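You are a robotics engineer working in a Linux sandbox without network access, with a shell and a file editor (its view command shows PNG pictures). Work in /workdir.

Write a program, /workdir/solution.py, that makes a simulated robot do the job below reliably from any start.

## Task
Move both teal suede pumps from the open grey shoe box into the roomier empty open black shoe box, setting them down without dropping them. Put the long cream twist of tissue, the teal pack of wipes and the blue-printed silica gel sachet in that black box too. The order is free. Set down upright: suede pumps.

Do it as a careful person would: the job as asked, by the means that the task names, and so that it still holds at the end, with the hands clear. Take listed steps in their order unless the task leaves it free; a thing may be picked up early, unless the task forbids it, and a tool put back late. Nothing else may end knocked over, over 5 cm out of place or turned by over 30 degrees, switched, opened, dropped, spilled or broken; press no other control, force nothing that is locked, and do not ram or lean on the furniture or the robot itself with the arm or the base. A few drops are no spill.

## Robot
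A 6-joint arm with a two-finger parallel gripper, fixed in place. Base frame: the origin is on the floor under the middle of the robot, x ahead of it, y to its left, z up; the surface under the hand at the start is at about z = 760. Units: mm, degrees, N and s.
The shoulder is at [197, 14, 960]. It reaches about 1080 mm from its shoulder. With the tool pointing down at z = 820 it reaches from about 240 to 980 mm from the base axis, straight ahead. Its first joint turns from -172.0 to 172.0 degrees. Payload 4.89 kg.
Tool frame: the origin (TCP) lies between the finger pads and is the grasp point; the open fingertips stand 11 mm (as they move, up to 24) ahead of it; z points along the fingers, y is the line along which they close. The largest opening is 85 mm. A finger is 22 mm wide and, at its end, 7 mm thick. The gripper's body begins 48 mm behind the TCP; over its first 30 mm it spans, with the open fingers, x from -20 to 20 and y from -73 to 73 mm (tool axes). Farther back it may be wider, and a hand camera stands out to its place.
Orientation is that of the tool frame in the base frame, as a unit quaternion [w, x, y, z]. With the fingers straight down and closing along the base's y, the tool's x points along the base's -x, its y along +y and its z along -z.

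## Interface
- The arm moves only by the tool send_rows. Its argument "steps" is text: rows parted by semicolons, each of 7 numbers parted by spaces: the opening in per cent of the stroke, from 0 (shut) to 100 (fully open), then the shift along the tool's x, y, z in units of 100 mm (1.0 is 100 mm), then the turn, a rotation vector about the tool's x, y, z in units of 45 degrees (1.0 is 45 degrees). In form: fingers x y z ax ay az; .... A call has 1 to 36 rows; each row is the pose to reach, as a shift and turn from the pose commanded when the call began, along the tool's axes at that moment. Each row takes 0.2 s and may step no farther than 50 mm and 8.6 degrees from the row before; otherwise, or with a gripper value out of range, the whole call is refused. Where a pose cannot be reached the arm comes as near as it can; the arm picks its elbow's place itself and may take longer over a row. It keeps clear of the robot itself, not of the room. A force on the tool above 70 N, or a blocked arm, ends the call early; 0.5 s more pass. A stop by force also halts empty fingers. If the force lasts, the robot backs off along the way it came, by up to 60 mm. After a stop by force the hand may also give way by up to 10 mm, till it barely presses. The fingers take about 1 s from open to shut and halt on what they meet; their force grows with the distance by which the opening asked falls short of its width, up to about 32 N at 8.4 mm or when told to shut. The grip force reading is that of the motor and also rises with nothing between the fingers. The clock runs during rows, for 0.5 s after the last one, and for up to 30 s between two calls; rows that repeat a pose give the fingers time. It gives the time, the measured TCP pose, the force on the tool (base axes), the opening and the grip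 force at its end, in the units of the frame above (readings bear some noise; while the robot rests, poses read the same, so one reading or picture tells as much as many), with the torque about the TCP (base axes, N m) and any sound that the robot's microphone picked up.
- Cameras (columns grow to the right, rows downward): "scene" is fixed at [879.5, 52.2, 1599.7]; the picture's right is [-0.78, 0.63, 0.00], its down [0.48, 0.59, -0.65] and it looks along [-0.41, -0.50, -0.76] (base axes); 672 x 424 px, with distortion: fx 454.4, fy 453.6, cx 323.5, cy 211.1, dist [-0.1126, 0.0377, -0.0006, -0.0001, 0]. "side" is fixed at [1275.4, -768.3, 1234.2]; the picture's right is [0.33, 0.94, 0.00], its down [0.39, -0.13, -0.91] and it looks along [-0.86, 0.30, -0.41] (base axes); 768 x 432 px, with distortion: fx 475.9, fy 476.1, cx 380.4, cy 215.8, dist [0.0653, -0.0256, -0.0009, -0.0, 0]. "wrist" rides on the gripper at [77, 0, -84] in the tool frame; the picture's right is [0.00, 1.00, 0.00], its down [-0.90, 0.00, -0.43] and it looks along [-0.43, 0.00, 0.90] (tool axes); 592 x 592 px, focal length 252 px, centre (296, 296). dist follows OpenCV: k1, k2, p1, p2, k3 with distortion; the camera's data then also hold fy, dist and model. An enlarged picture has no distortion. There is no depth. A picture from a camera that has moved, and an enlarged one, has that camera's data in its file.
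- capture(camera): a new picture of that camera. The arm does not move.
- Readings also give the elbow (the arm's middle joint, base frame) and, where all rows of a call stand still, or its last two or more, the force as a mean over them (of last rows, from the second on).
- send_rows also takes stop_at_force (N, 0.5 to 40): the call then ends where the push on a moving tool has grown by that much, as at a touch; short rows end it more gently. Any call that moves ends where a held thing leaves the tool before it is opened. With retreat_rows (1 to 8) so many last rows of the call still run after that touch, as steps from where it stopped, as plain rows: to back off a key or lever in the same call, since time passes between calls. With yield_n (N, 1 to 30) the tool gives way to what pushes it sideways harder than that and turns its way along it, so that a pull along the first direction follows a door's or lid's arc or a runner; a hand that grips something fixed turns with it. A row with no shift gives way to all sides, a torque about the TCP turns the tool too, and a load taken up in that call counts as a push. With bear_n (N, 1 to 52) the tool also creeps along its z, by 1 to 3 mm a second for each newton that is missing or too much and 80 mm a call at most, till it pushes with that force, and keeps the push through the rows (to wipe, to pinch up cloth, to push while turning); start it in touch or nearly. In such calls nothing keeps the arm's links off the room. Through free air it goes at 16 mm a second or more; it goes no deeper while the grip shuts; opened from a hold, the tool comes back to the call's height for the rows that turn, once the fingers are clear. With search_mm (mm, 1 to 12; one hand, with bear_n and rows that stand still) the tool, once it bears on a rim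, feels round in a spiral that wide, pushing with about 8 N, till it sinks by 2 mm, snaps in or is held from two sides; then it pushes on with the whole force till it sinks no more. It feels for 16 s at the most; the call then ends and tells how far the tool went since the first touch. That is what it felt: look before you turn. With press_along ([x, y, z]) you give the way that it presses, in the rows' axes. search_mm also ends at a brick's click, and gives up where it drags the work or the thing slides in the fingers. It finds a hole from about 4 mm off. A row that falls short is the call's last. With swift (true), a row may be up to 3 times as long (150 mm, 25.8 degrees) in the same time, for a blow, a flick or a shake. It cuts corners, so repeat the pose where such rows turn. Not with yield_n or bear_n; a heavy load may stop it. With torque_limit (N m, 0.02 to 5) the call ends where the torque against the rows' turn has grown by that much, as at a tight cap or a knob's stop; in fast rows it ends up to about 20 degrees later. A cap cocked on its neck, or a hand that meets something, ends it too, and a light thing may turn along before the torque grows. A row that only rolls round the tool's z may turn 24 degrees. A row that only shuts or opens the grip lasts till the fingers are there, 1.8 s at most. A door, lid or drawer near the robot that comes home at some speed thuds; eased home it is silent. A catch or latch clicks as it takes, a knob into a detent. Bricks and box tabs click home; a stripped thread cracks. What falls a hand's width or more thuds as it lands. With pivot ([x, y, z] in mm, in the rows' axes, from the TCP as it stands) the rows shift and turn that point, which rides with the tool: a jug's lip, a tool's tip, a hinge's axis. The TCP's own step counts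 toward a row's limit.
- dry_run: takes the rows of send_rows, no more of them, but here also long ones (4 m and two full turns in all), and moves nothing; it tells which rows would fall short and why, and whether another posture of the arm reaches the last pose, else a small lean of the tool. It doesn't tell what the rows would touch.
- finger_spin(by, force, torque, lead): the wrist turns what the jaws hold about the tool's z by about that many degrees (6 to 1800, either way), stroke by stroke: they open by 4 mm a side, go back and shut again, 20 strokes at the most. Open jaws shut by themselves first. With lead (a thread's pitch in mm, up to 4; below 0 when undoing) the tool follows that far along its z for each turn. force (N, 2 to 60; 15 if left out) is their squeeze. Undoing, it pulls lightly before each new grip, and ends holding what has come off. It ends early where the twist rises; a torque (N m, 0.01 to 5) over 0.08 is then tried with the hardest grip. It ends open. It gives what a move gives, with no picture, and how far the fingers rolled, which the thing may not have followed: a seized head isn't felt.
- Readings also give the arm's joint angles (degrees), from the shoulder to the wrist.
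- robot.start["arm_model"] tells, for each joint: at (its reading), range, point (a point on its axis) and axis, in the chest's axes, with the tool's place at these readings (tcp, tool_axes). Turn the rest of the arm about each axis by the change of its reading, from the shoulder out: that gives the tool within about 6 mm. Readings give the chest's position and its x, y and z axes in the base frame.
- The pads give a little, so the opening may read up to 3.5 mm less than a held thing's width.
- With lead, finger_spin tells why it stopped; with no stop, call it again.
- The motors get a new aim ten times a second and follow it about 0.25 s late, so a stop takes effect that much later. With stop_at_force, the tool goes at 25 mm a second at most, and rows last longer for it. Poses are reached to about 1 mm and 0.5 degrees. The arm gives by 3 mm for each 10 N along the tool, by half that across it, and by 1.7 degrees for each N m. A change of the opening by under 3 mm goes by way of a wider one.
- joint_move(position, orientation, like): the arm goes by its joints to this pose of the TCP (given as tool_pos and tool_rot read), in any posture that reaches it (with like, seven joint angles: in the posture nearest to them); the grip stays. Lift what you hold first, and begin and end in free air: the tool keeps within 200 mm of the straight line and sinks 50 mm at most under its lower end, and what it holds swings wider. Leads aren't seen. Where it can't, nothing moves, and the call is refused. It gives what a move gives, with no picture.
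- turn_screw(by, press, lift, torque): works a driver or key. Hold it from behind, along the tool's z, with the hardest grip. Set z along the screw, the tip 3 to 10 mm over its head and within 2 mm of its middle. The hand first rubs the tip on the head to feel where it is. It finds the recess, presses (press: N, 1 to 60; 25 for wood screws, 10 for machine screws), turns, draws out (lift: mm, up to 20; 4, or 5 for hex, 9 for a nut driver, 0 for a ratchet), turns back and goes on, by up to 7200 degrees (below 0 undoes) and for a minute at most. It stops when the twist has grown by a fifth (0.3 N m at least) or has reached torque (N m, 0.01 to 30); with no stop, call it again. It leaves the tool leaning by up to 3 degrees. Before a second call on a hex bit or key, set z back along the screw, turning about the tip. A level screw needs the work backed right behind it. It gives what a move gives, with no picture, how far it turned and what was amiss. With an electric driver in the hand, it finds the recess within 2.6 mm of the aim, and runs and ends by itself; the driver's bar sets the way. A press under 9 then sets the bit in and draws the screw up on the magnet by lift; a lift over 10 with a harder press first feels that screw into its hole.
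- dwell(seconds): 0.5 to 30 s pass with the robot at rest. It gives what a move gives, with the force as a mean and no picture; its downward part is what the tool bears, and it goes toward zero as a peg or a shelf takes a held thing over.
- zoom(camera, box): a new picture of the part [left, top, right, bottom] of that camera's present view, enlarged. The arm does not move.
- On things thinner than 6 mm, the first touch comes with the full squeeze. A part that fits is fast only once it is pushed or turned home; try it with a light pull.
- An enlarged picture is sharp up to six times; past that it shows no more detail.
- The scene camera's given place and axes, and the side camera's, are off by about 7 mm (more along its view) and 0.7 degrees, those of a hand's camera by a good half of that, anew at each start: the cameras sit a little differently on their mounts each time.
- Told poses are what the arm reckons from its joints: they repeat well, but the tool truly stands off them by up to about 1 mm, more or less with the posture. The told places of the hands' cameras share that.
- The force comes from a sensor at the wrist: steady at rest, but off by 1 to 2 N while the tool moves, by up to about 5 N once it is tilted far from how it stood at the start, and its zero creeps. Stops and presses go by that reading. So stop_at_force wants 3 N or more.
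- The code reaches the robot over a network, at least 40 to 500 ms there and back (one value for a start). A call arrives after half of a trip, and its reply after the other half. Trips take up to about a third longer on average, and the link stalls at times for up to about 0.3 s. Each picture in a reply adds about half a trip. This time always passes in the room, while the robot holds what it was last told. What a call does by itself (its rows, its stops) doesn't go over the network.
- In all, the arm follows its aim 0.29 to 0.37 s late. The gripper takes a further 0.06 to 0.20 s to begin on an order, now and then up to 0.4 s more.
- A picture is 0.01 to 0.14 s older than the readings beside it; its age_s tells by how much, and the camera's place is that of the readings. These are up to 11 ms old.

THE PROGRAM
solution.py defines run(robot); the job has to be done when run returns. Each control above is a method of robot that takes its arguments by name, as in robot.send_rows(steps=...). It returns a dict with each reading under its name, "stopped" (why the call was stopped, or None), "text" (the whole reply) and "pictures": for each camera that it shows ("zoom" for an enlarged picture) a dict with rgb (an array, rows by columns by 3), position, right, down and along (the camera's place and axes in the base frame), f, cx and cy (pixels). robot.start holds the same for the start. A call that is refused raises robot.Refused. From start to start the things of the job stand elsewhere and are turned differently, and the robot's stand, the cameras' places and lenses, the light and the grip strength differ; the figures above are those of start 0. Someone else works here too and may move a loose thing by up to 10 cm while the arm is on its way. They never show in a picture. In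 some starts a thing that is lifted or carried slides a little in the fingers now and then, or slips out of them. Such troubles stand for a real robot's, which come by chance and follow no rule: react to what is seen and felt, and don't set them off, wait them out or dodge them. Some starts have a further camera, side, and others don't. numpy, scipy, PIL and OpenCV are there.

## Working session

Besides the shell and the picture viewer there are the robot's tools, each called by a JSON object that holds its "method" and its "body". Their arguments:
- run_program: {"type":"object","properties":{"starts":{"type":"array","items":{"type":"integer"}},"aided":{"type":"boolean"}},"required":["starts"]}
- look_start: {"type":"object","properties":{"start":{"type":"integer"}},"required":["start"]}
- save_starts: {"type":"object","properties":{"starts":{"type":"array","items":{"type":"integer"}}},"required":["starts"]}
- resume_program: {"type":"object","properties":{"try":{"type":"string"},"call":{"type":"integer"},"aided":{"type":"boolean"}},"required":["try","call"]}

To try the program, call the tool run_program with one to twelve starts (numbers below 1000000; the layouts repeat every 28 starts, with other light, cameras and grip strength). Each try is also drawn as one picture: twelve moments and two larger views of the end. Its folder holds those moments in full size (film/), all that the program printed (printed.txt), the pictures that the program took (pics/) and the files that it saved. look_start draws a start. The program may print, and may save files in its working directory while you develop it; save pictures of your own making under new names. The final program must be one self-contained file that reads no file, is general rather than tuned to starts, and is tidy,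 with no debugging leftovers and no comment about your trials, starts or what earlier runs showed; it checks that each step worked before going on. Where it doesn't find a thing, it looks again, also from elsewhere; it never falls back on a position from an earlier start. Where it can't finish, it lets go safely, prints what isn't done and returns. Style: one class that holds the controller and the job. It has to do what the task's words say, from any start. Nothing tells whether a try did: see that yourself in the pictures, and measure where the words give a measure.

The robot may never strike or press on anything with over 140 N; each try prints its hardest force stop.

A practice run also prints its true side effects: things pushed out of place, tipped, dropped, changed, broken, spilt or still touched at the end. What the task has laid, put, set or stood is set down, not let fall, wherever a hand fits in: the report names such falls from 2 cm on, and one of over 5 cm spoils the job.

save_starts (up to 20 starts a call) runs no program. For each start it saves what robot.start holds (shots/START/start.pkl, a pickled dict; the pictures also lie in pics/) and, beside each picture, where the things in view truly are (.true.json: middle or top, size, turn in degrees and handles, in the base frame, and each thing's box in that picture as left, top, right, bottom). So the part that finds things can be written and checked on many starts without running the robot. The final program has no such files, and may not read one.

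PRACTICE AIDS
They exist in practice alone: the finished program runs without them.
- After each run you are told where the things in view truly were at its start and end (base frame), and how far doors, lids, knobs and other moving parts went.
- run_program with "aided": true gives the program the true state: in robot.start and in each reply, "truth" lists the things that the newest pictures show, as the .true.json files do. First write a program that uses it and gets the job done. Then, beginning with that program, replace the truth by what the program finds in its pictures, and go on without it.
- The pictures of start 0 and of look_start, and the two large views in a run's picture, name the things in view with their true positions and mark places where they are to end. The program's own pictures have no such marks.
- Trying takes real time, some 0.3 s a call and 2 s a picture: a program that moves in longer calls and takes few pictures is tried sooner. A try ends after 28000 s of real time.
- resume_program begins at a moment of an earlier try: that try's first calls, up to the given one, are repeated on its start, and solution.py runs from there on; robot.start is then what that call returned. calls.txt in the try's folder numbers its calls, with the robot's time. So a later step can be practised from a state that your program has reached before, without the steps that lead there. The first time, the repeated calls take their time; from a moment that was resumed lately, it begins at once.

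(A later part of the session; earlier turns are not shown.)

{"method": "run_program", "body": {"starts": [1,2,3,7,9,12,14,26], "aided": true}}

```text
start 1: the program ran to its end; ended at 224 s after 115 calls; force stops 0; side effects: none; picture: runs/009_start1/film.png
truly, at the start (base frame, mm): left suede pump middle [537.0, -703.0, 803.0], turned 52.0 degrees; black shoe box top [634.0, -452.0, 762.0], turned -42.0 degrees; right suede pump middle [506.0, -753.0, 803.0], turned -128.0 degrees; tissue twist middle [194.0, -552.0, 777.0], turned -130.0 degrees; leather pump box middle [634.0, -452.0, 809.0], turned -42.0 degrees; sealed wipes pack middle [425.0, -382.0, 773.0], turned -99.0 degrees; silica gel sachet middle [636.0, -177.0, 762.0], turned 64.0 degrees; shoe box middle [520.0, -730.0, 809.0], turned -131.0 degrees
truly, at the end (base frame, mm): left suede pump middle [662.0, -479.0, 803.0], turned -43.0 degrees; black shoe box top [635.0, -452.0, 762.0], turned -42.0 degrees; right suede pump middle [606.0, -426.0, 803.0], turned 138.0 degrees; tissue twist middle [643.0, -498.0, 808.0], turned -139.0 degrees; leather pump box middle [635.0, -452.0, 809.0], turned -42.0 degrees; sealed wipes pack middle [616.0, -437.0, 801.0], turned -42.0 degrees; silica gel sachet middle [632.0, -389.0, 764.0], turned 138.0 degrees; shoe box lid middle [888.0, -317.0, 909.0], turned -136.0 degrees; bottle cap middle [778.0, -730.0, 877.0], turned -135.0 degrees; shoe box middle [888.0, -317.0, 893.0], turned -135.0 degrees; shoe box lid middle [888.0, -314.0, 819.0], turned -136.0 degrees; small bottle middle [778.0, -730.0, 821.0], turned -135.0 degrees; pen middle [847.0, -644.0, 764.0], turned -137.0 degrees; polishing rag middle [678.0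, -716.0, 764.0], its own corners [[601.0, -677.0, 766.0], [639.0, -638.0, 766.0], [746.0, -755.0, 784.0], [712.0, -788.0, 772.0]], 34% lying open; tape roll middle [778.0, -730.0, 782.0], turned -135.0 degrees; hang tag middle [943.0, -585.0, 789.0], turned -178.0 degrees
88.1 [ 635.9 -493.7  907.2] -> [635.1, -494.0, 906.7] F [1.2, 0.2, -0.3] w 43.2 0.0 q6 86/86  
  T left tissue twist [639.0, -498.0, 809.0] -133.0 19 [767.0, 851.0]
===== wipes
plan wipes [15.6 12.  12.   0. ]
    191.2 [ 425.  -382.   912.5] -> [425.7, -381.6, 912.4] F [0.8, 0.1, -0.3] w 43.2 0.2 q6 38/38  
  T over sealed wipes pack [425.0, -382.0, 773.0] -99.0 0 [760.0, 786.0]
    193.0 [ 425.7 -381.6  912.4] -> [426.0, -381.7, 912.3] F [0.8, 0.1, 0.1] w 85.1 0.1 q6 38/38  ['mean force: [0.9, -0.07, 0.13]']
    194.7 [ 425.  -382.   828.5] -> [424.8, -382.4, 828.6] F [-0.1, 0.5, 0.4] w 85.1 0.1 q6 38/38  
    197.4 [ 425.  -382.   783.5] -> [424.7, -381.3, 783.5] F [0.5, -0.1, 0.5] w 85.1 0.0 q6 38/38  
    199.7 [ 424.7 -381.3  783.5] -> [424.7, -381.3, 784.0] F [0.1, 0.3, 0.9] w 64.8 40.9 q6 38/38  ['mean force: [0.29, -0.01, 0.83]']
  T shut sealed wipes pack [425.0, -382.0, 773.0] -100.0 0 [760.0, 786.0]
    202.8 [ 425.  -382.   902.5] -> [425.1, -382.0, 902.1] F [0.4, -0.5, -0.5] w 64.8 41.1 q6 38/38  
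  T up sealed wipes pack [425.0, -383.0, 891.0] -100.0 1 [878.0, 905.0]
    208.7 [ 616.4 -435.3  902.5] -> [616.6, -436.0, 901.8] F [0.0, 0.2, 0.3] w 64.8 40.6 q6 -7/-7  
  T arrived leather pump box [635.0, -452.0, 809.0] -42.0 0 [760.0, 857.0]
  T arrived sealed wipes pack [617.0, -437.0, 891.0] -43.0 0 [878.0, 904.0]
goal [ 616.4 -435.3  792. ] 48 12.0
    209.9 [ 616.4 -435.3  902.5] -> [616.2, -435.1, 902.9] F [0.7, 0.5, 0.2] w 64.8 40.9 q6 -7/-7  
    213.6 [ 616.4 -435.3  831.5] -> [616.4, -435.6, 831.5] F [0.0, 0.0, 0.1] w 64.8 41.2 q6 -7/-7  
    217.0 [ 616.4 -435.3  800.5] -> [616.6, -436.0, 815.1] F [0.3, 0.5, 1.0] w 64.8 41.2 q6 -7/-7 stopped in row 13: the force on the tool changed by as much as was asked; the commanded pose now lies on the row's line, as far along as the tool got ["stopped in row 13: the force on the tool changed by as much as was asked; the commanded pose now lies on the row's line, as far along as the tool got"]
contact at -0.3975246918104176
  T down sealed wipes pack [617.0, -436.0, 804.0] -43.0 0 [791.0, 818.0]
    218.6 [ 616.6 -436.   815.1] -> [616.7, -436.0, 815.1] F [0.3, 0.1, 1.0] w 76.3 0.1 q6 -7/-7  ['mean force: [0.27, 0.11, 0.77]']
    220.9 [ 616.4 -435.3  902.5] -> [615.7, -434.8, 902.2] F [0.5, 0.0, 0.1] w 76.3 0.0 q6 -7/-7  
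  T left sealed wipes pack [616.0, -437.0, 801.0] -42.0 8 [781.0, 822.0]
    223.3 [ 698.1 -496.2 1056. ] -> [698.9, -496.1, 1056.2] F [0.7, -0.2, 0.9] w 85.1 0.1 q6 -12/-12

start 2: the program ran to its end; ended at 257 s after 115 calls; force stops 0; side effects: none; picture: runs/009_start2/film.png
truly, at the start (base frame, mm): left suede pump middle [536.0, -704.0, 803.0], turned 52.0 degrees; black shoe box top [614.0, -477.0, 762.0], turned 131.0 degrees; right suede pump middle [506.0, -753.0, 803.0], turned -128.0 degrees; tissue twist middle [342.0, -559.0, 777.0], turned 39.0 degrees; leather pump box middle [614.0, -477.0, 809.0], turned 131.0 degrees; sealed wipes pack middle [552.0, -172.0, 773.0], turned -174.0 degrees; silica gel sachet middle [487.0, -223.0, 762.0], turned 14.0 degrees; shoe box lid middle [285.0, -909.0, 1088.0], turned -135.0 degrees; packed size 39 shoe box middle [285.0, -910.0, 1073.0], turned -135.0 degrees; shoe box lid middle [276.0, -915.0, 998.0], turned -135.0 degrees; shoe box middle [276.0, -915.0, 983.0], turned -135.0 degrees
truly, at the end (base frame, mm): left suede pump middle [639.0, -508.0, 803.0], turned -51.0 degrees; black shoe box top [616.0, -477.0, 762.0], turned 131.0 degrees; right suede pump middle [592.0, -448.0, 803.0], turned 132.0 degrees; tissue twist middle [618.0, -523.0, 808.0], turned -144.0 degrees; leather pump box middle [616.0, -477.0, 809.0], turned 131.0 degrees; sealed wipes pack middle [598.0, -458.0, 801.0], turned 129.0 degrees; silica gel sachet middle [628.0, -422.0, 764.0], turned -49.0 degrees; bottle cap middle [778.0, -730.0, 877.0], turned -135.0 degrees; shoe box lid middle [888.0, -317.0, 909.0], turned -136.0 degrees; small bottle middle [778.0, -730.0, 821.0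], turned -135.0 degrees; shoe box middle [888.0, -318.0, 893.0], turned -135.0 degrees; polishing rag middle [678.0, -716.0, 764.0], its own corners [[601.0, -677.0, 766.0], [639.0, -639.0, 766.0], [746.0, -755.0, 784.0], [712.0, -788.0, 772.0]], 34% lying open; pen middle [847.0, -644.0, 764.0], turned -137.0 degrees; tape roll middle [778.0, -730.0, 782.0], turned -135.0 degrees; shoe box lid middle [887.0, -315.0, 819.0], turned -136.0 degrees; shoe box middle [522.0, -729.0, 809.0], turned -131.0 degrees
12.0, -518.3, 907.4] F [0.0, 0.7, 0.5] w 43.0 0.0 q6 -90/-90  
  T left tissue twist [615.0, -522.0, 809.0] -138.0 19 [766.0, 851.0]
===== wipes
plan wipes [15.6 12.  12.   0. ]
    217.9 [ 552.  -172.   912.5] -> [552.7, -171.7, 910.3] F [-0.3, -0.7, 0.0] w 43.0 0.1 q6 -40/-40  
  T over sealed wipes pack [552.0, -172.0, 773.0] -174.0 0 [760.0, 786.0]
    220.4 [ 552.7 -171.7  910.3] -> [552.5, -172.2, 910.6] F [0.2, -1.0, 0.3] w 85.0 0.1 q6 -40/-40  ['mean force: [0.2, -0.74, 0.22]']
    222.4 [ 552.  -172.   828.5] -> [552.1, -171.8, 828.7] F [-0.4, -0.4, 0.1] w 85.0 0.0 q6 -40/-40  
    225.6 [ 552.  -172.   783.5] -> [551.6, -172.4, 783.4] F [0.3, -0.8, 0.3] w 85.0 0.0 q6 -40/-41  
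    228.1 [ 551.6 -172.4  783.4] -> [551.6, -172.4, 783.7] F [0.3, -0.8, 0.5] w 65.1 24.7 q6 -40/-41  ['mean force: [0.29, -0.58, 0.74]']
  T shut sealed wipes pack [552.0, -172.0, 773.0] -174.0 0 [760.0, 786.0]
    231.7 [ 552.  -172.   902.5] -> [552.0, -171.5, 902.5] F [0.3, -0.6, -0.5] w 65.1 24.4 q6 -40/-40  
  T up sealed wipes pack [553.0, -172.0, 892.0] -175.0 0 [879.0, 905.0]
    238.7 [ 599.6 -458.1  902.5] -> [599.7, -458.4, 902.4] F [0.5, -0.6, -0.1] w 65.1 24.8 q6 -2/-2  
  T arrived leather pump box [616.0, -477.0, 809.0] 131.0 0 [760.0, 857.0]
  T arrived sealed wipes pack [600.0, -459.0, 892.0] 130.0 0 [879.0, 906.0]
goal [ 599.6 -458.1  792. ] -139 12.0
    240.7 [ 599.6 -458.1  902.5] -> [599.7, -458.4, 902.6] F [0.3, -0.5, 0.0] w 65.1 24.4 q6 -2/-2  
    244.8 [ 599.6 -458.1  831.5] -> [599.3, -457.8, 831.9] F [0.2, -0.6, 0.1] w 65.1 24.6 q6 -2/-2  
    248.4 [ 599.6 -458.1  800.5] -> [599.1, -458.3, 814.7] F [-0.3, -0.7, 1.0] w 65.1 24.1 q6 -2/-2 stopped in row 14: the force on the tool changed by as much as was asked; the commanded pose now lies on the row's line, as far along as the tool got ["stopped in row 14: the force on the tool changed by as much as was asked; the commanded pose now lies on the row's line, as far along as the tool got"]
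contact at -0.7970548986971835
  T down sealed wipes pack [600.0, -459.0, 804.0] 130.0 0 [791.0, 818.0]
    250.7 [ 599.1 -458.3  814.7] -> [599.1, -458.3, 814.8] F [-0.2, 0.2, 0.3] w 75.9 0.1 q6 -2/-2  ['mean force: [-0.43, -0.29, 0.07]']
    253.3 [ 599.6 -458.1  902.5] -> [599.1, -457.3, 902.5] F [-0.2, -0.6, 0.3] w 75.9 0.0 q6 -2/-2  
  T left sealed wipes pack [598.0, -458.0, 801.0] 129.0 7 [783.0, 820.0]
    256.4 [ 679.1 -521.2 1056. ] -> [679.3, -521.5, 1055.6] F [-0.1, -0.8, -0.5] w 84.7 0.1 q6 -15/-15

start 3: the program ran to its end; ended at 208 s after 114 calls; force stops 0; side effects: none; picture: runs/009_start3/film.png
truly, at the start (base frame, mm): left suede pump middle [572.0, -597.0, 803.0], turned 52.0 degrees; black shoe box top [777.0, -354.0, 762.0], turned -137.0 degrees; right suede pump middle [542.0, -647.0, 803.0], turned -128.0 degrees; tissue twist middle [405.0, -286.0, 777.0], turned 15.0 degrees; leather pump box middle [777.0, -354.0, 809.0], turned -137.0 degrees; sealed wipes pack middle [503.0, -101.0, 773.0], turned 45.0 degrees; silica gel sachet middle [602.0, -233.0, 762.0], turned -85.0 degrees; packed size 39 shoe box middle [320.0, -804.0, 1073.0], turned -135.0 degrees; shoe box lid middle [320.0, -803.0, 1088.0], turned -135.0 degrees; shoe box lid middle [311.0, -809.0, 998.0], turned -135.0 degrees; shoe box middle [311.0, -809.0, 983.0], turned -135.0 degrees; shoe box lid middle [310.0, -813.0, 909.0], turned -135.0 degrees; shoe box middle [310.0, -813.0, 893.0], turned -135.0 degrees; shoe box lid middle [305.0, -815.0, 819.0], turned -136.0 degrees; shoe box middle [305.0, -815.0, 804.0], turned -136.0 degrees
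truly, at the end (base frame, mm): left suede pump middle [805.0, -329.0, 803.0], turned 42.0 degrees; black shoe box top [777.0, -352.0, 762.0], turned -137.0 degrees; right suede pump middle [750.0, -377.0, 803.0], turned -137.0 degrees; tissue twist middle [823.0, -350.0, 808.0], turned -53.0 degrees; leather pump box middle [777.0, -352.0, 809.0], turned -137.0 degrees; sealed wipes pack middle [759.0, -371.0, 801.0], turned 44.0 degrees; silica gel sachet middle [722.0, -343.0, 764.0], turned 43.0 degrees; shoe box lid middle [923.0, -211.0, 909.0], turned -136.0 degrees; shoe box middle [923.0, -211.0, 893.0], turned -135.0 degrees; bottle cap middle [813.0, -624.0, 877.0], turned -135.0 degrees; shoe box lid middle [923.0, -208.0, 819.0], turned -136.0 degrees; touch-up crayon middle [1032.0, -416.0, 815.0], turned -147.0 degrees; hang tag middle [978.0, -479.0, 789.0], turned -178.0 degrees; shoe box middle [923.0, -208.0, 804.0], turned -136.0 degrees; pen middle [882.0, -538.0, 764.0], turned -137.0 degrees; small bottle middle [813.0, -624.0, 821.0], turned -135.0 degrees
] -> [817.8, -354.9, 907.9] F [-0.3, 0.3, -0.9] w 43.2 0.0 q6 13/13  
  T left tissue twist [823.0, -352.0, 809.0] -48.0 19 [767.0, 851.0]
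===== wipes
plan wipes [15.6 12.  12.   0. ]
    174.3 [ 503.  -101.   912.5] -> [504.0, -99.6, 911.6] F [0.7, 0.0, -0.3] w 43.2 0.0 q6 -74/-75  
  T over sealed wipes pack [503.0, -101.0, 773.0] 45.0 0 [760.0, 786.0]
    176.2 [504.  -99.6 911.6] -> [504.2, -99.8, 911.6] F [0.5, 0.1, -0.6] w 84.8 0.0 q6 -74/-74  ['mean force: [0.44, -0.25, -0.39]']
    177.9 [ 503.  -101.   828.5] -> [503.3, -100.7, 828.3] F [-0.1, -0.1, -0.2] w 84.8 0.2 q6 -75/-75  
    180.4 [ 503.  -101.   783.5] -> [503.1, -101.1, 783.8] F [0.2, -0.1, 0.0] w 84.8 0.1 q6 -75/-75  
    182.6 [ 503.1 -101.1  783.8] -> [503.1, -101.2, 784.2] F [0.4, -0.6, 0.2] w 65.3 31.6 q6 -75/-75  ['mean force: [0.06, -0.2, 0.42]']
  T shut sealed wipes pack [503.0, -102.0, 773.0] 45.0 0 [760.0, 786.0]
    185.5 [ 503.  -101.   902.5] -> [502.4, -100.9, 902.4] F [-0.3, -0.3, -1.3] w 65.3 30.6 q6 -75/-75  
  T up sealed wipes pack [503.0, -101.0, 891.0] 45.0 0 [878.0, 905.0]
    192.3 [ 758.7 -369.   902.5] -> [760.2, -368.4, 903.1] F [-0.1, 0.0, -0.3] w 65.3 31.5 q6 -81/-81  
  T arrived leather pump box [777.0, -352.0, 809.0] -137.0 0 [760.0, 857.0]
  T arrived sealed wipes pack [760.0, -369.0, 892.0] 43.0 0 [879.0, 905.0]
goal [ 758.7 -369.   792. ] 133 12.0
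    193.4 [ 758.7 -369.   902.5] -> [758.9, -369.0, 902.5] F [-0.6, 0.0, -0.9] w 65.3 31.7 q6 -80/-80  
    197.1 [ 758.7 -369.   831.5] -> [758.0, -369.2, 831.3] F [-0.1, 0.6, -0.4] w 65.3 31.6 q6 -80/-80  
    200.6 [ 758.7 -369.   800.5] -> [758.8, -369.5, 814.0] F [0.5, -0.6, 1.0] w 65.3 32.0 q6 -81/-81 stopped in row 15: the force on the tool changed by as much as was asked; the commanded pose now lies on the row's line, as far along as the tool got ["stopped in row 15: the force on the tool changed by as much as was asked; the commanded pose now lies on the row's line, as far along as the tool got"]
contact at -1.497477712029422
  T down sealed wipes pack [759.0, -370.0, 804.0] 43.0 0 [790.0, 817.0]
    202.1 [ 758.8 -369.5  814. ] -> [758.7, -369.5, 814.1] F [0.1, 0.4, -0.2] w 76.8 0.0 q6 -81/-81  ['mean force: [-0.15, 0.06, 0.1]']
    204.5 [ 758.7 -369.   902.5] -> [758.6, -368.1, 902.5] F [0.2, 0.1, -0.3] w 76.8 0.0 q6 -81/-81  
  T left sealed wipes pack [759.0, -371.0, 801.0] 44.0 7 [782.0, 820.0]
    208.1 [ 822.1 -384.  1061.8] -> [822.8, -383.4, 1061.9] F [-0.1, 0.2, -0.1] w 85.1 0.0 q6 -0/-0

start 7: the program ran to its end; ended at 209 s after 115 calls; force stops 0; side effects: none; picture: runs/009_start7/film.png
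truly, at the start (base frame, mm): left suede pump middle [572.0, -668.0, 803.0], turned 52.0 degrees; black shoe box top [777.0, -425.0, 762.0], turned -137.0 degrees; right suede pump middle [542.0, -718.0, 803.0], turned -128.0 degrees; tissue twist middle [287.0, -580.0, 777.0], turned 31.0 degrees; leather pump box middle [777.0, -425.0, 809.0], turned -137.0 degrees; sealed wipes pack middle [563.0, -231.0, 773.0], turned 119.0 degrees; silica gel sachet middle [525.0, -445.0, 762.0], turned 61.0 degrees; shoe box lid middle [923.0, -282.0, 909.0], turned -136.0 degrees; shoe box middle [923.0, -282.0, 893.0], turned -135.0 degrees
truly, at the end (base frame, mm): left suede pump middle [807.0, -400.0, 803.0], turned 41.0 degrees; black shoe box top [777.0, -425.0, 762.0], turned -137.0 degrees; right suede pump middle [751.0, -449.0, 803.0], turned -135.0 degrees; tissue twist middle [823.0, -423.0, 808.0], turned 125.0 degrees; leather pump box middle [777.0, -425.0, 809.0], turned -137.0 degrees; sealed wipes pack middle [759.0, -444.0, 801.0], turned -139.0 degrees; silica gel sachet middle [721.0, -415.0, 764.0], turned -137.0 degrees; shoe box lid middle [923.0, -282.0, 909.0], turned -136.0 degrees; shoe box middle [923.0, -282.0, 893.0], turned -135.0 degrees; shoe box lid middle [923.0, -279.0, 819.0], turned -136.0 degrees; bottle cap middle [813.0, -694.0, 877.0], turned -135.0 degrees; touch-up crayon middle [1032.0, -486.0, 815.0], turned -147.0 degrees; shoe box middle [923.0, -279.0, 804.0], turned -136.0 degrees; hang tag middle [978.0, -550.0, 789.0], turned -178.0 degrees; pen middle [882.0, -609.0, 764.0], turned -137.0 degrees; small bottle middle [813.0, -694.0, 821.0], turned -135.0 degrees
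 -> [817.7, -427.8, 907.1] F [-0.4, -1.5, 0.1] w 43.3 0.1 q6 9/9  
  T left tissue twist [822.0, -427.0, 809.0] 133.0 19 [767.0, 851.0]
===== wipes
plan wipes [15.6 12.  12.   0. ]
    175.6 [ 563.  -231.   912.5] -> [562.5, -231.9, 910.6] F [0.5, 0.5, -0.1] w 43.3 0.0 q6 22/22  
  T over sealed wipes pack [563.0, -231.0, 773.0] 119.0 0 [760.0, 786.0]
    177.2 [ 562.5 -231.9  910.6] -> [562.7, -232.0, 910.6] F [0.4, -0.2, -0.3] w 85.1 0.0 q6 22/22  ['mean force: [0.37, -0.13, -0.39]']
    178.9 [ 563.  -231.   828.5] -> [563.3, -231.0, 829.0] F [0.0, 0.0, 0.1] w 85.1 0.0 q6 22/23  
    181.6 [ 563.  -231.   783.5] -> [563.1, -230.6, 783.5] F [0.7, -0.7, 0.3] w 85.1 0.1 q6 22/23  
    183.7 [ 563.1 -230.6  783.5] -> [563.1, -230.6, 783.9] F [0.1, -0.2, 2.5] w 65.4 34.7 q6 22/22  ['mean force: [0.35, -0.13, 1.82]']
  T shut sealed wipes pack [564.0, -231.0, 773.0] 119.0 0 [760.0, 786.0]
    186.5 [ 563.  -231.   902.5] -> [562.2, -231.0, 901.6] F [0.1, -0.3, -0.5] w 65.4 34.5 q6 22/22  
  T up sealed wipes pack [563.0, -232.0, 891.0] 119.0 0 [878.0, 904.0]
    193.9 [ 758.7 -442.   902.5] -> [759.8, -441.7, 903.6] F [0.4, -0.3, -0.1] w 65.4 34.9 q6 -85/-85  
  T arrived leather pump box [777.0, -425.0, 809.0] -137.0 0 [760.0, 857.0]
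  T arrived sealed wipes pack [761.0, -442.0, 893.0] -137.0 1 [879.0, 906.0]
goal [ 758.7 -442.   792. ] -47 12.0
    194.9 [ 758.7 -442.   902.5] -> [758.6, -441.8, 902.4] F [0.7, 0.4, -0.3] w 65.4 34.9 q6 -85/-85  
    198.6 [ 758.7 -442.   831.5] -> [758.7, -442.3, 831.6] F [0.2, -0.1, 0.4] w 65.4 35.7 q6 -85/-85  
    201.9 [ 758.7 -442.   800.5] -> [758.7, -442.2, 815.0] F [0.9, -0.3, 0.9] w 65.4 34.9 q6 -85/-85 stopped in row 14: the force on the tool changed by as much as was asked; the commanded pose now lies on the row's line, as far along as the tool got ["stopped in row 14: the force on the tool changed by as much as was asked; the commanded pose now lies on the row's line, as far along as the tool got"]
contact at -0.49728944862147273
  T down sealed wipes pack [759.0, -442.0, 804.0] -137.0 0 [791.0, 818.0]
    203.3 [ 758.7 -442.2  815. ] -> [758.6, -442.2, 815.1] F [0.0, -0.1, -0.1] w 76.4 0.1 q6 -85/-85  ['mean force: [0.38, -0.07, 0.28]']
    205.6 [ 758.7 -442.   902.5] -> [759.1, -441.9, 902.9] F [0.5, -0.2, -0.5] w 76.4 0.1 q6 -85/-85  
  T left sealed wipes pack [759.0, -444.0, 801.0] -139.0 7 [783.0, 819.0]
    209.2 [ 805.8 -441.8 1065.6] -> [807.3, -440.9, 1064.8] F [-0.1, -0.6, 0.1] w 85.1 0.3 q6 -5/-5

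start 9: the program ran to its end; ended at 241 s after 114 calls; force stops 0; side effects: none; picture: runs/009_start9/film.png
truly, at the start (base frame, mm): left suede pump middle [501.0, -668.0, 803.0], turned 52.0 degrees; black shoe box top [661.0, -451.0, 762.0], turned -116.0 degrees; right suede pump middle [471.0, -718.0, 803.0], turned -128.0 degrees; tissue twist middle [255.0, -581.0, 777.0], turned -132.0 degrees; leather pump box middle [661.0, -451.0, 809.0], turned -116.0 degrees; sealed wipes pack middle [320.0, -261.0, 773.0], turned 28.0 degrees; silica gel sachet middle [493.0, -158.0, 762.0], turned 132.0 degrees; shoe box lid middle [250.0, -874.0, 1088.0], turned -135.0 degrees; packed size 39 shoe box middle [249.0, -874.0, 1073.0], turned -135.0 degrees; shoe box lid middle [241.0, -880.0, 998.0], turned -135.0 degrees
truly, at the end (base frame, mm): left suede pump middle [678.0, -417.0, 803.0], turned 63.0 degrees; black shoe box top [660.0, -450.0, 762.0], turned -116.0 degrees; right suede pump middle [644.0, -483.0, 803.0], turned -116.0 degrees; tissue twist middle [702.0, -432.0, 809.0], turned -33.0 degrees; leather pump box middle [660.0, -450.0, 809.0], turned -116.0 degrees; sealed wipes pack middle [650.0, -473.0, 801.0], turned 66.0 degrees; silica gel sachet middle [715.0, -440.0, 764.0], turned 64.0 degrees; bottle cap middle [743.0, -694.0, 877.0], turned -135.0 degrees; shoe box lid middle [853.0, -282.0, 909.0], turned -136.0 degrees; shoe box middle [852.0, -282.0, 893.0], turned -135.0 degrees; small bottle middle [743.0, -694.0, 821.0], turned -135.0 degrees; pen middle [812.0, -609.0, 764.0], turned -137.0 degrees; hang tag middle [907.0, -550.0, 789.0], turned -178.0 degrees; shoe box lid middle [852.0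, -279.0, 819.0], turned -136.0 degrees; touch-up crayon middle [961.0, -486.0, 815.0], turned -147.0 degrees; tape roll middle [743.0, -694.0, 782.0], turned -135.0 degrees
-> [699.3, -437.8, 906.7] F [-0.5, -0.1, -0.7] w 43.2 0.0 q6 -20/-20  
  T left tissue twist [703.0, -434.0, 809.0] -28.0 19 [767.0, 851.0]
===== wipes
plan wipes [15.6 12.  12.   0. ]
    201.9 [ 320.  -261.   912.5] -> [320.0, -261.4, 910.8] F [-1.4, -0.4, 0.1] w 43.2 0.1 q6 85/85  
  T over sealed wipes pack [320.0, -261.0, 773.0] 28.0 0 [760.0, 786.0]
    204.4 [ 320.  -261.4  910.8] -> [319.9, -261.5, 910.8] F [-0.9, -0.3, 0.0] w 85.2 0.1 q6 85/85  ['mean force: [-0.96, -0.32, 0.28]']
    206.4 [ 320.  -261.   828.5] -> [319.7, -261.3, 829.5] F [0.0, -0.9, 0.1] w 85.2 0.1 q6 85/85  
    209.3 [ 320.  -261.   783.5] -> [320.4, -261.2, 782.9] F [-0.4, -0.2, 0.0] w 85.2 0.1 q6 86/86  
    211.8 [ 320.4 -261.2  782.9] -> [320.5, -261.3, 783.3] F [-0.9, 0.5, 2.6] w 65.2 29.6 q6 86/86  ['mean force: [-0.61, 0.25, 1.52]']
  T shut sealed wipes pack [320.0, -261.0, 773.0] 28.0 0 [760.0, 786.0]
    215.2 [ 320.  -261.   902.5] -> [319.9, -260.3, 901.8] F [-0.7, -0.3, -0.7] w 65.2 29.6 q6 86/85  
  T up sealed wipes pack [320.0, -260.0, 891.0] 28.0 0 [878.0, 905.0]
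    222.7 [ 649.  -472.5  902.5] -> [648.3, -473.6, 903.3] F [-0.6, -0.5, -0.8] w 65.2 29.6 q6 67/67  
  T arrived leather pump box [660.0, -450.0, 809.0] -116.0 0 [760.0, 857.0]
  T arrived sealed wipes pack [648.0, -474.0, 893.0] 64.0 0 [880.0, 906.0]
goal [ 649.  -472.5  792. ] 154 12.0
    224.5 [ 649.  -472.5  902.5] -> [649.3, -472.0, 903.0] F [-0.7, -0.7, -0.6] w 65.2 29.3 q6 67/67  
    228.4 [ 649.  -472.5  831.5] -> [648.5, -472.9, 831.5] F [-1.2, -0.5, -0.9] w 65.2 30.0 q6 67/67  
    232.2 [ 649.  -472.5  800.5] -> [649.2, -472.6, 814.2] F [-0.4, -0.5, -0.3] w 65.2 29.0 q6 67/67 stopped in row 15: the force on the tool changed by as much as was asked; the commanded pose now lies on the row's line, as far along as the tool got ["stopped in row 15: the force on the tool changed by as much as was asked; the commanded pose now lies on the row's line, as far along as the tool got"]
contact at -1.2974777171480127
  T down sealed wipes pack [649.0, -473.0, 804.0] 65.0 0 [791.0, 817.0]
    234.0 [ 649.2 -472.6  814.2] -> [649.2, -472.6, 814.2] F [-0.6, -0.3, -0.4] w 76.4 0.1 q6 67/67  ['mean force: [-0.72, -0.55, -0.37]']
    236.6 [ 649.  -472.5  902.5] -> [649.0, -472.5, 902.3] F [-1.0, -0.6, -0.4] w 76.4 0.0 q6 67/67  
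  T left sealed wipes pack [650.0, -473.0, 801.0] 66.0 7 [781.0, 821.0]
    240.7 [ 723.1 -494.2 1056. ] -> [723.9, -493.5, 1055.1] F [-1.2, -0.2, -0.1] w 85.2 0.0 q6 -11/-11

start 12: the program ran to its end; ended at 214 s after 114 calls; force stops 0; side effects: none; picture: runs/009_start12/film.png
truly, at the start (base frame, mm): left suede pump middle [607.0, -703.0, 803.0], turned 52.0 degrees; black shoe box top [813.0, -460.0, 762.0], turned -137.0 degrees; right suede pump middle [577.0, -753.0, 803.0], turned -128.0 degrees; tissue twist middle [528.0, -408.0, 777.0], turned 138.0 degrees; leather pump box middle [813.0, -460.0, 809.0], turned -137.0 degrees; sealed wipes pack middle [533.0, -240.0, 773.0], turned -19.0 degrees; silica gel sachet middle [715.0, -91.0, 762.0], turned -32.0 degrees
truly, at the end (base frame, mm): left suede pump middle [843.0, -434.0, 803.0], turned 41.0 degrees; right suede pump middle [784.0, -486.0, 803.0], turned -137.0 degrees; tissue twist middle [858.0, -459.0, 809.0], turned 125.0 degrees; leather pump box middle [812.0, -460.0, 809.0], turned -137.0 degrees; sealed wipes pack middle [795.0, -476.0, 801.0], turned 45.0 degrees; silica gel sachet middle [759.0, -449.0, 764.0], turned 43.0 degrees; shoe box lid middle [959.0, -317.0, 909.0], turned -136.0 degrees; shoe box middle [958.0, -317.0, 893.0], turned -135.0 degrees; shoe box lid middle [958.0, -314.0, 819.0], turned -136.0 degrees; bottle cap middle [849.0, -730.0, 877.0], turned -135.0 degrees; shoe box middle [958.0, -314.0, 804.0], turned -136.0 degrees; touch-up crayon middle [1067.0, -522.0, 815.0], turned -147.0 degrees; hang tag middle [1013.0, -585.0, 789.0], turned -178.0 degrees; pen middle [918.0, -644.0, 764.0], turned -137.0 degrees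; small bottle middle [849.0, -730.0, 821.0], turned -135.0 degrees; tag bundle middle [1079.0, -482.0, 785.0], turned -133.0 degrees
-462.5, 907.4] F [-0.1, -0.9, 0.2] w 43.3 0.1 q6 8/9  
  T left tissue twist [858.0, -462.0, 809.0] 133.0 19 [768.0, 851.0]
===== wipes
plan wipes [15.6 12.  12.   0. ]
    179.5 [ 533.  -240.   912.5] -> [531.8, -241.9, 911.8] F [0.0, -0.2, 0.6] w 43.3 0.0 q6 -23/-23  
  T over sealed wipes pack [533.0, -240.0, 773.0] -19.0 0 [760.0, 786.0]
    181.2 [ 531.8 -241.9  911.8] -> [532.1, -242.0, 911.5] F [0.1, 0.1, 0.6] w 84.7 0.1 q6 -23/-23  ['mean force: [-0.02, -0.13, 0.56]']
    183.0 [ 533.  -240.   828.5] -> [533.3, -239.5, 828.2] F [-0.5, 0.2, 1.0] w 84.7 0.0 q6 -23/-23  
    185.6 [ 533.  -240.   783.5] -> [532.9, -240.5, 783.8] F [-0.1, -0.2, 0.4] w 84.7 0.1 q6 -23/-23  
    188.0 [ 532.9 -240.5  783.8] -> [533.0, -240.5, 784.0] F [-0.3, 0.0, 0.7] w 65.1 25.4 q6 -22/-23  ['mean force: [-0.23, -0.03, 0.87]']
  T shut sealed wipes pack [533.0, -240.0, 773.0] -19.0 0 [760.0, 786.0]
    191.0 [ 533.  -240.   902.5] -> [532.7, -240.6, 902.5] F [-0.2, -0.6, -0.3] w 65.1 25.1 q6 -23/-23  
  T up sealed wipes pack [533.0, -240.0, 892.0] -19.0 1 [878.0, 906.0]
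    197.3 [ 793.7 -477.   902.5] -> [793.5, -477.4, 903.4] F [-0.4, -0.2, -0.4] w 65.1 25.7 q6 -84/-85  
  T arrived leather pump box [812.0, -460.0, 809.0] -137.0 0 [760.0, 857.0]
  T arrived sealed wipes pack [794.0, -477.0, 892.0] 43.0 0 [879.0, 906.0]
goal [ 793.7 -477.   792. ] 133 12.0
    198.5 [ 793.7 -477.   902.5] -> [793.4, -477.3, 903.3] F [-0.7, -0.1, -0.1] w 65.1 25.4 q6 -85/-85  
    202.3 [ 793.7 -477.   831.5] -> [794.1, -477.1, 830.8] F [-0.1, -0.2, 0.1] w 65.1 25.3 q6 -85/-85  
    205.6 [ 793.7 -477.   800.5] -> [794.1, -476.4, 815.4] F [-0.2, -0.6, 1.2] w 65.1 26.0 q6 -85/-85 stopped in row 13: the force on the tool changed by as much as was asked; the commanded pose now lies on the row's line, as far along as the tool got ["stopped in row 13: the force on the tool changed by as much as was asked; the commanded pose now lies on the row's line, as far along as the tool got"]
contact at -0.09743073234244548
  T down sealed wipes pack [794.0, -476.0, 804.0] 43.0 0 [791.0, 818.0]
    207.2 [ 794.1 -476.4  815.4] -> [794.2, -476.3, 815.4] F [-0.4, -0.3, 0.6] w 76.2 0.0 q6 -85/-85  ['mean force: [-0.3, -0.32, 0.68]']
    209.6 [ 793.7 -477.   902.5] -> [793.1, -477.3, 902.8] F [-0.4, -0.1, 0.1] w 76.2 0.0 q6 -85/-85  
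  T left sealed wipes pack [795.0, -476.0, 801.0] 45.0 8 [782.0, 821.0]
    213.4 [ 823.9 -462.  1067.5] -> [823.2, -460.7, 1067.4] F [0.1, -1.0, 0.7] w 85.1 0.2 q6 -5/-5

start 14: the program ran to its end; ended at 236 s after 114 calls; force stops 0; side effects: none; picture: runs/009_start14/film.png
truly, at the start (base frame, mm): left suede pump middle [572.0, -668.0, 803.0], turned 52.0 degrees; black shoe box top [704.0, -480.0, 762.0], turned -133.0 degrees; right suede pump middle [542.0, -718.0, 803.0], turned -128.0 degrees; tissue twist middle [366.0, -292.0, 777.0], turned 29.0 degrees; leather pump box middle [704.0, -480.0, 809.0], turned -133.0 degrees; sealed wipes pack middle [321.0, -471.0, 773.0], turned -81.0 degrees; silica gel sachet middle [664.0, -104.0, 762.0], turned 145.0 degrees
truly, at the end (base frame, mm): left suede pump middle [732.0, -452.0, 803.0], turned 45.0 degrees; black shoe box top [704.0, -479.0, 762.0], turned -133.0 degrees; right suede pump middle [677.0, -508.0, 803.0], turned -133.0 degrees; tissue twist middle [750.0, -474.0, 809.0], turned 128.0 degrees; leather pump box middle [704.0, -479.0, 809.0], turned -133.0 degrees; sealed wipes pack middle [687.0, -499.0, 801.0], turned -135.0 degrees; silica gel sachet middle [766.0, -478.0, 764.0], turned 47.0 degrees; bottle cap middle [813.0, -694.0, 877.0], turned -135.0 degrees; shoe box lid middle [923.0, -282.0, 909.0], turned -136.0 degrees; small bottle middle [813.0, -694.0, 821.0], turned -135.0 degrees; shoe box middle [923.0, -282.0, 893.0], turned -135.0 degrees; pen middle [882.0, -609.0, 764.0], turned -137.0 degrees; tape roll middle [813.0, -694.0, 782.0], turned -135.0 degrees; polishing rag middle [713.0, -681.0, 764.0], its own corners [[636.0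, -642.0, 766.0], [675.0, -603.0, 766.0], [781.0, -720.0, 784.0], [747.0, -752.0, 772.0]], 34% lying open; hang tag middle [978.0, -550.0, 789.0], turned -178.0 degrees; half insole middle [987.0, -698.0, 861.0], turned -137.0 degrees
7 [ 745.7 -478.8  907.2] -> [745.7, -479.6, 906.9] F [-0.2, 1.0, 0.4] w 43.3 0.0 q6 -2/-2  
  T left tissue twist [749.0, -478.0, 809.0] 136.0 19 [768.0, 851.0]
===== wipes
plan wipes [15.6 12.  12.   0. ]
    197.7 [ 321.  -471.   912.5] -> [321.2, -471.6, 913.9] F [0.0, -0.1, 0.5] w 43.3 0.1 q6 5/5  
  T over sealed wipes pack [321.0, -471.0, 773.0] -81.0 0 [760.0, 786.0]
    199.9 [ 321.2 -471.6  913.9] -> [321.3, -471.5, 913.7] F [0.3, 0.6, 0.0] w 85.1 0.1 q6 5/5  ['mean force: [0.0, 0.29, 0.03]']
    201.8 [ 321.  -471.   828.5] -> [320.7, -470.8, 828.7] F [-0.4, 0.8, 0.0] w 85.1 0.0 q6 6/6  
    204.7 [ 321.  -471.   783.5] -> [320.8, -471.4, 783.7] F [-0.3, 0.4, 0.3] w 85.1 0.1 q6 6/6  
    207.0 [ 320.8 -471.4  783.7] -> [320.8, -471.3, 784.1] F [-0.3, 0.3, 0.0] w 65.7 35.1 q6 6/6  ['mean force: [-0.25, 0.26, 0.34]']
  T shut sealed wipes pack [321.0, -471.0, 773.0] -81.0 0 [760.0, 786.0]
    210.3 [ 321.  -471.   902.5] -> [320.8, -470.7, 902.3] F [0.3, 0.3, -1.4] w 65.7 35.1 q6 5/5  
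  T up sealed wipes pack [321.0, -470.0, 891.0] -81.0 0 [878.0, 905.0]
    217.6 [ 687.  -497.3  902.5] -> [687.7, -497.5, 903.8] F [-0.5, 0.1, -0.1] w 65.7 35.4 q6 85/85  
  T arrived leather pump box [704.0, -479.0, 809.0] -133.0 0 [760.0, 857.0]
  T arrived sealed wipes pack [688.0, -497.0, 893.0] -133.0 0 [879.0, 906.0]
goal [ 687.  -497.3  792. ] -43 12.0
    219.1 [ 687.  -497.3  902.5] -> [686.5, -497.1, 902.3] F [0.6, 0.0, -0.6] w 65.7 35.2 q6 85/85  
    223.0 [ 687.  -497.3  831.5] -> [686.7, -497.2, 831.3] F [-0.4, 0.1, -0.4] w 65.7 34.7 q6 85/85  
    226.4 [ 687.  -497.3  800.5] -> [687.0, -497.5, 815.1] F [-0.1, -0.4, 0.5] w 65.7 34.9 q6 85/85 stopped in row 13: the force on the tool changed by as much as was asked; the commanded pose now lies on the row's line, as far along as the tool got ["stopped in row 13: the force on the tool changed by as much as was asked; the commanded pose now lies on the row's line, as far along as the tool got"]
contact at -0.39747770103713265
  T down sealed wipes pack [688.0, -497.0, 804.0] -133.0 0 [791.0, 818.0]
    228.4 [ 687.  -497.5  815.1] -> [687.0, -497.5, 815.1] F [-0.1, 0.4, -0.3] w 76.8 0.0 q6 85/85  ['mean force: [-0.09, 0.39, -0.14]']
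    230.8 [ 687.  -497.3  902.5] -> [687.0, -496.8, 902.5] F [-0.4, 0.6, -0.1] w 76.8 0.0 q6 85/85  
  T left sealed wipes pack [687.0, -499.0, 801.0] -135.0 7 [782.0, 820.0]
    235.2 [ 751.6 -507.9 1061.7] -> [752.3, -507.3, 1062.0] F [-0.1, 0.3, 0.1] w 85.1 0.1 q6 -10/-10

start 26: the program ran to its end; ended at 216 s after 115 calls; force stops 0; side effects: none; picture: runs/009_start26/film.png
truly, at the start (base frame, mm): left suede pump middle [607.0, -704.0, 803.0], turned 52.0 degrees; black shoe box top [812.0, -460.0, 762.0], turned -138.0 degrees; right suede pump middle [577.0, -753.0, 803.0], turned -128.0 degrees; tissue twist middle [277.0, -598.0, 777.0], turned 54.0 degrees; leather pump box middle [812.0, -460.0, 809.0], turned -138.0 degrees; sealed wipes pack middle [511.0, -355.0, 773.0], turned 161.0 degrees; silica gel sachet middle [451.0, -238.0, 762.0], turned -64.0 degrees
truly, at the end (base frame, mm): left suede pump middle [843.0, -433.0, 803.0], turned 40.0 degrees; black shoe box top [812.0, -460.0, 762.0], turned -137.0 degrees; right suede pump middle [782.0, -487.0, 803.0], turned -138.0 degrees; tissue twist middle [859.0, -459.0, 809.0], turned 126.0 degrees; leather pump box middle [812.0, -460.0, 809.0], turned -137.0 degrees; sealed wipes pack middle [793.0, -479.0, 801.0], turned -139.0 degrees; silica gel sachet middle [757.0, -448.0, 764.0], turned 42.0 degrees; shoe box lid middle [959.0, -317.0, 909.0], turned -136.0 degrees; shoe box middle [958.0, -318.0, 893.0], turned -135.0 degrees; shoe box lid middle [958.0, -315.0, 819.0], turned -136.0 degrees; bottle cap middle [849.0, -730.0, 877.0], turned -135.0 degrees; shoe box middle [958.0, -315.0, 804.0], turned -136.0 degrees; touch-up crayon middle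 [1067.0, -522.0, 815.0], turned -147.0 degrees; hang tag middle [1013.0, -586.0, 789.0], turned -178.0 degrees; pen middle [918.0, -644.0, 764.0], turned -137.0 degrees; small bottle middle [849.0, -730.0, 821.0], turned -135.0 degrees
-462.6, 907.0] F [0.6, 0.7, -0.4] w 43.1 0.2 q6 8/8  
  T left tissue twist [858.0, -462.0, 810.0] 133.0 19 [768.0, 852.0]
===== wipes
plan wipes [15.6 12.  12.   0. ]
    181.9 [ 511.  -355.   912.5] -> [510.9, -355.2, 912.9] F [0.0, -0.1, 0.1] w 43.1 0.0 q6 -33/-33  
  T over sealed wipes pack [511.0, -355.0, 773.0] 161.0 0 [760.0, 786.0]
    183.7 [ 510.9 -355.2  912.9] -> [510.9, -355.3, 913.0] F [-0.2, 0.0, -0.1] w 85.1 0.1 q6 -33/-33  ['mean force: [-0.07, -0.11, -0.05]']
    185.4 [ 511.  -355.   828.5] -> [511.8, -354.7, 828.8] F [-0.3, 0.5, 0.4] w 85.1 0.0 q6 -33/-33  
    188.2 [ 511.  -355.   783.5] -> [510.7, -354.6, 784.0] F [-0.2, -0.1, -0.1] w 85.1 0.1 q6 -33/-33  
    190.4 [ 510.7 -354.6  784. ] -> [510.7, -354.6, 784.1] F [-0.2, -0.1, 0.0] w 65.1 26.2 q6 -33/-33  ['mean force: [-0.27, 0.17, 0.36]']
  T shut sealed wipes pack [511.0, -355.0, 773.0] 161.0 0 [760.0, 786.0]
    193.4 [ 511.  -355.   902.5] -> [511.3, -355.1, 901.9] F [0.0, 0.4, -1.2] w 65.1 26.8 q6 -33/-33  
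  T up sealed wipes pack [511.0, -355.0, 891.0] 161.0 1 [877.0, 905.0]
    199.7 [ 793.7 -477.   902.5] -> [793.5, -476.7, 904.0] F [0.0, 0.4, -0.7] w 65.1 27.2 q6 -85/-85  
  T arrived leather pump box [812.0, -460.0, 809.0] -137.0 0 [760.0, 857.0]
  T arrived sealed wipes pack [794.0, -477.0, 893.0] -137.0 0 [879.0, 906.0]
goal [ 793.7 -477.   792. ] -47 12.0
    200.9 [ 793.7 -477.   902.5] -> [793.6, -476.9, 902.8] F [-0.1, 0.2, -0.2] w 65.1 27.1 q6 -85/-85  
    204.6 [ 793.7 -477.   831.5] -> [794.3, -477.1, 831.1] F [-0.1, 0.4, -0.2] w 65.1 27.1 q6 -85/-85  
    208.1 [ 793.7 -477.   800.5] -> [793.9, -476.9, 815.2] F [0.8, -0.4, 0.7] w 65.1 26.9 q6 -85/-85 stopped in row 14: the force on the tool changed by as much as was asked; the commanded pose now lies on the row's line, as far along as the tool got ["stopped in row 14: the force on the tool changed by as much as was asked; the commanded pose now lies on the row's line, as far along as the tool got"]
contact at -0.2972896211247189
  T down sealed wipes pack [794.0, -476.0, 804.0] -137.0 0 [791.0, 817.0]
    209.7 [ 793.9 -476.9  815.2] -> [793.9, -476.9, 815.3] F [-0.2, 0.1, 0.1] w 76.8 0.0 q6 -85/-85  ['mean force: [0.01, -0.16, 0.06]']
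    212.0 [ 793.7 -477.   902.5] -> [793.1, -477.2, 902.3] F [0.1, 0.0, -0.2] w 76.8 0.1 q6 -85/-85  
  T left sealed wipes pack [793.0, -479.0, 801.0] -139.0 8 [782.0, 821.0]
    215.8 [ 823.9 -462.  1067.5] -> [824.1, -462.6, 1067.3] F [0.5, 0.8, -0.7] w 85.1 0.1 q6 -5/-5
```

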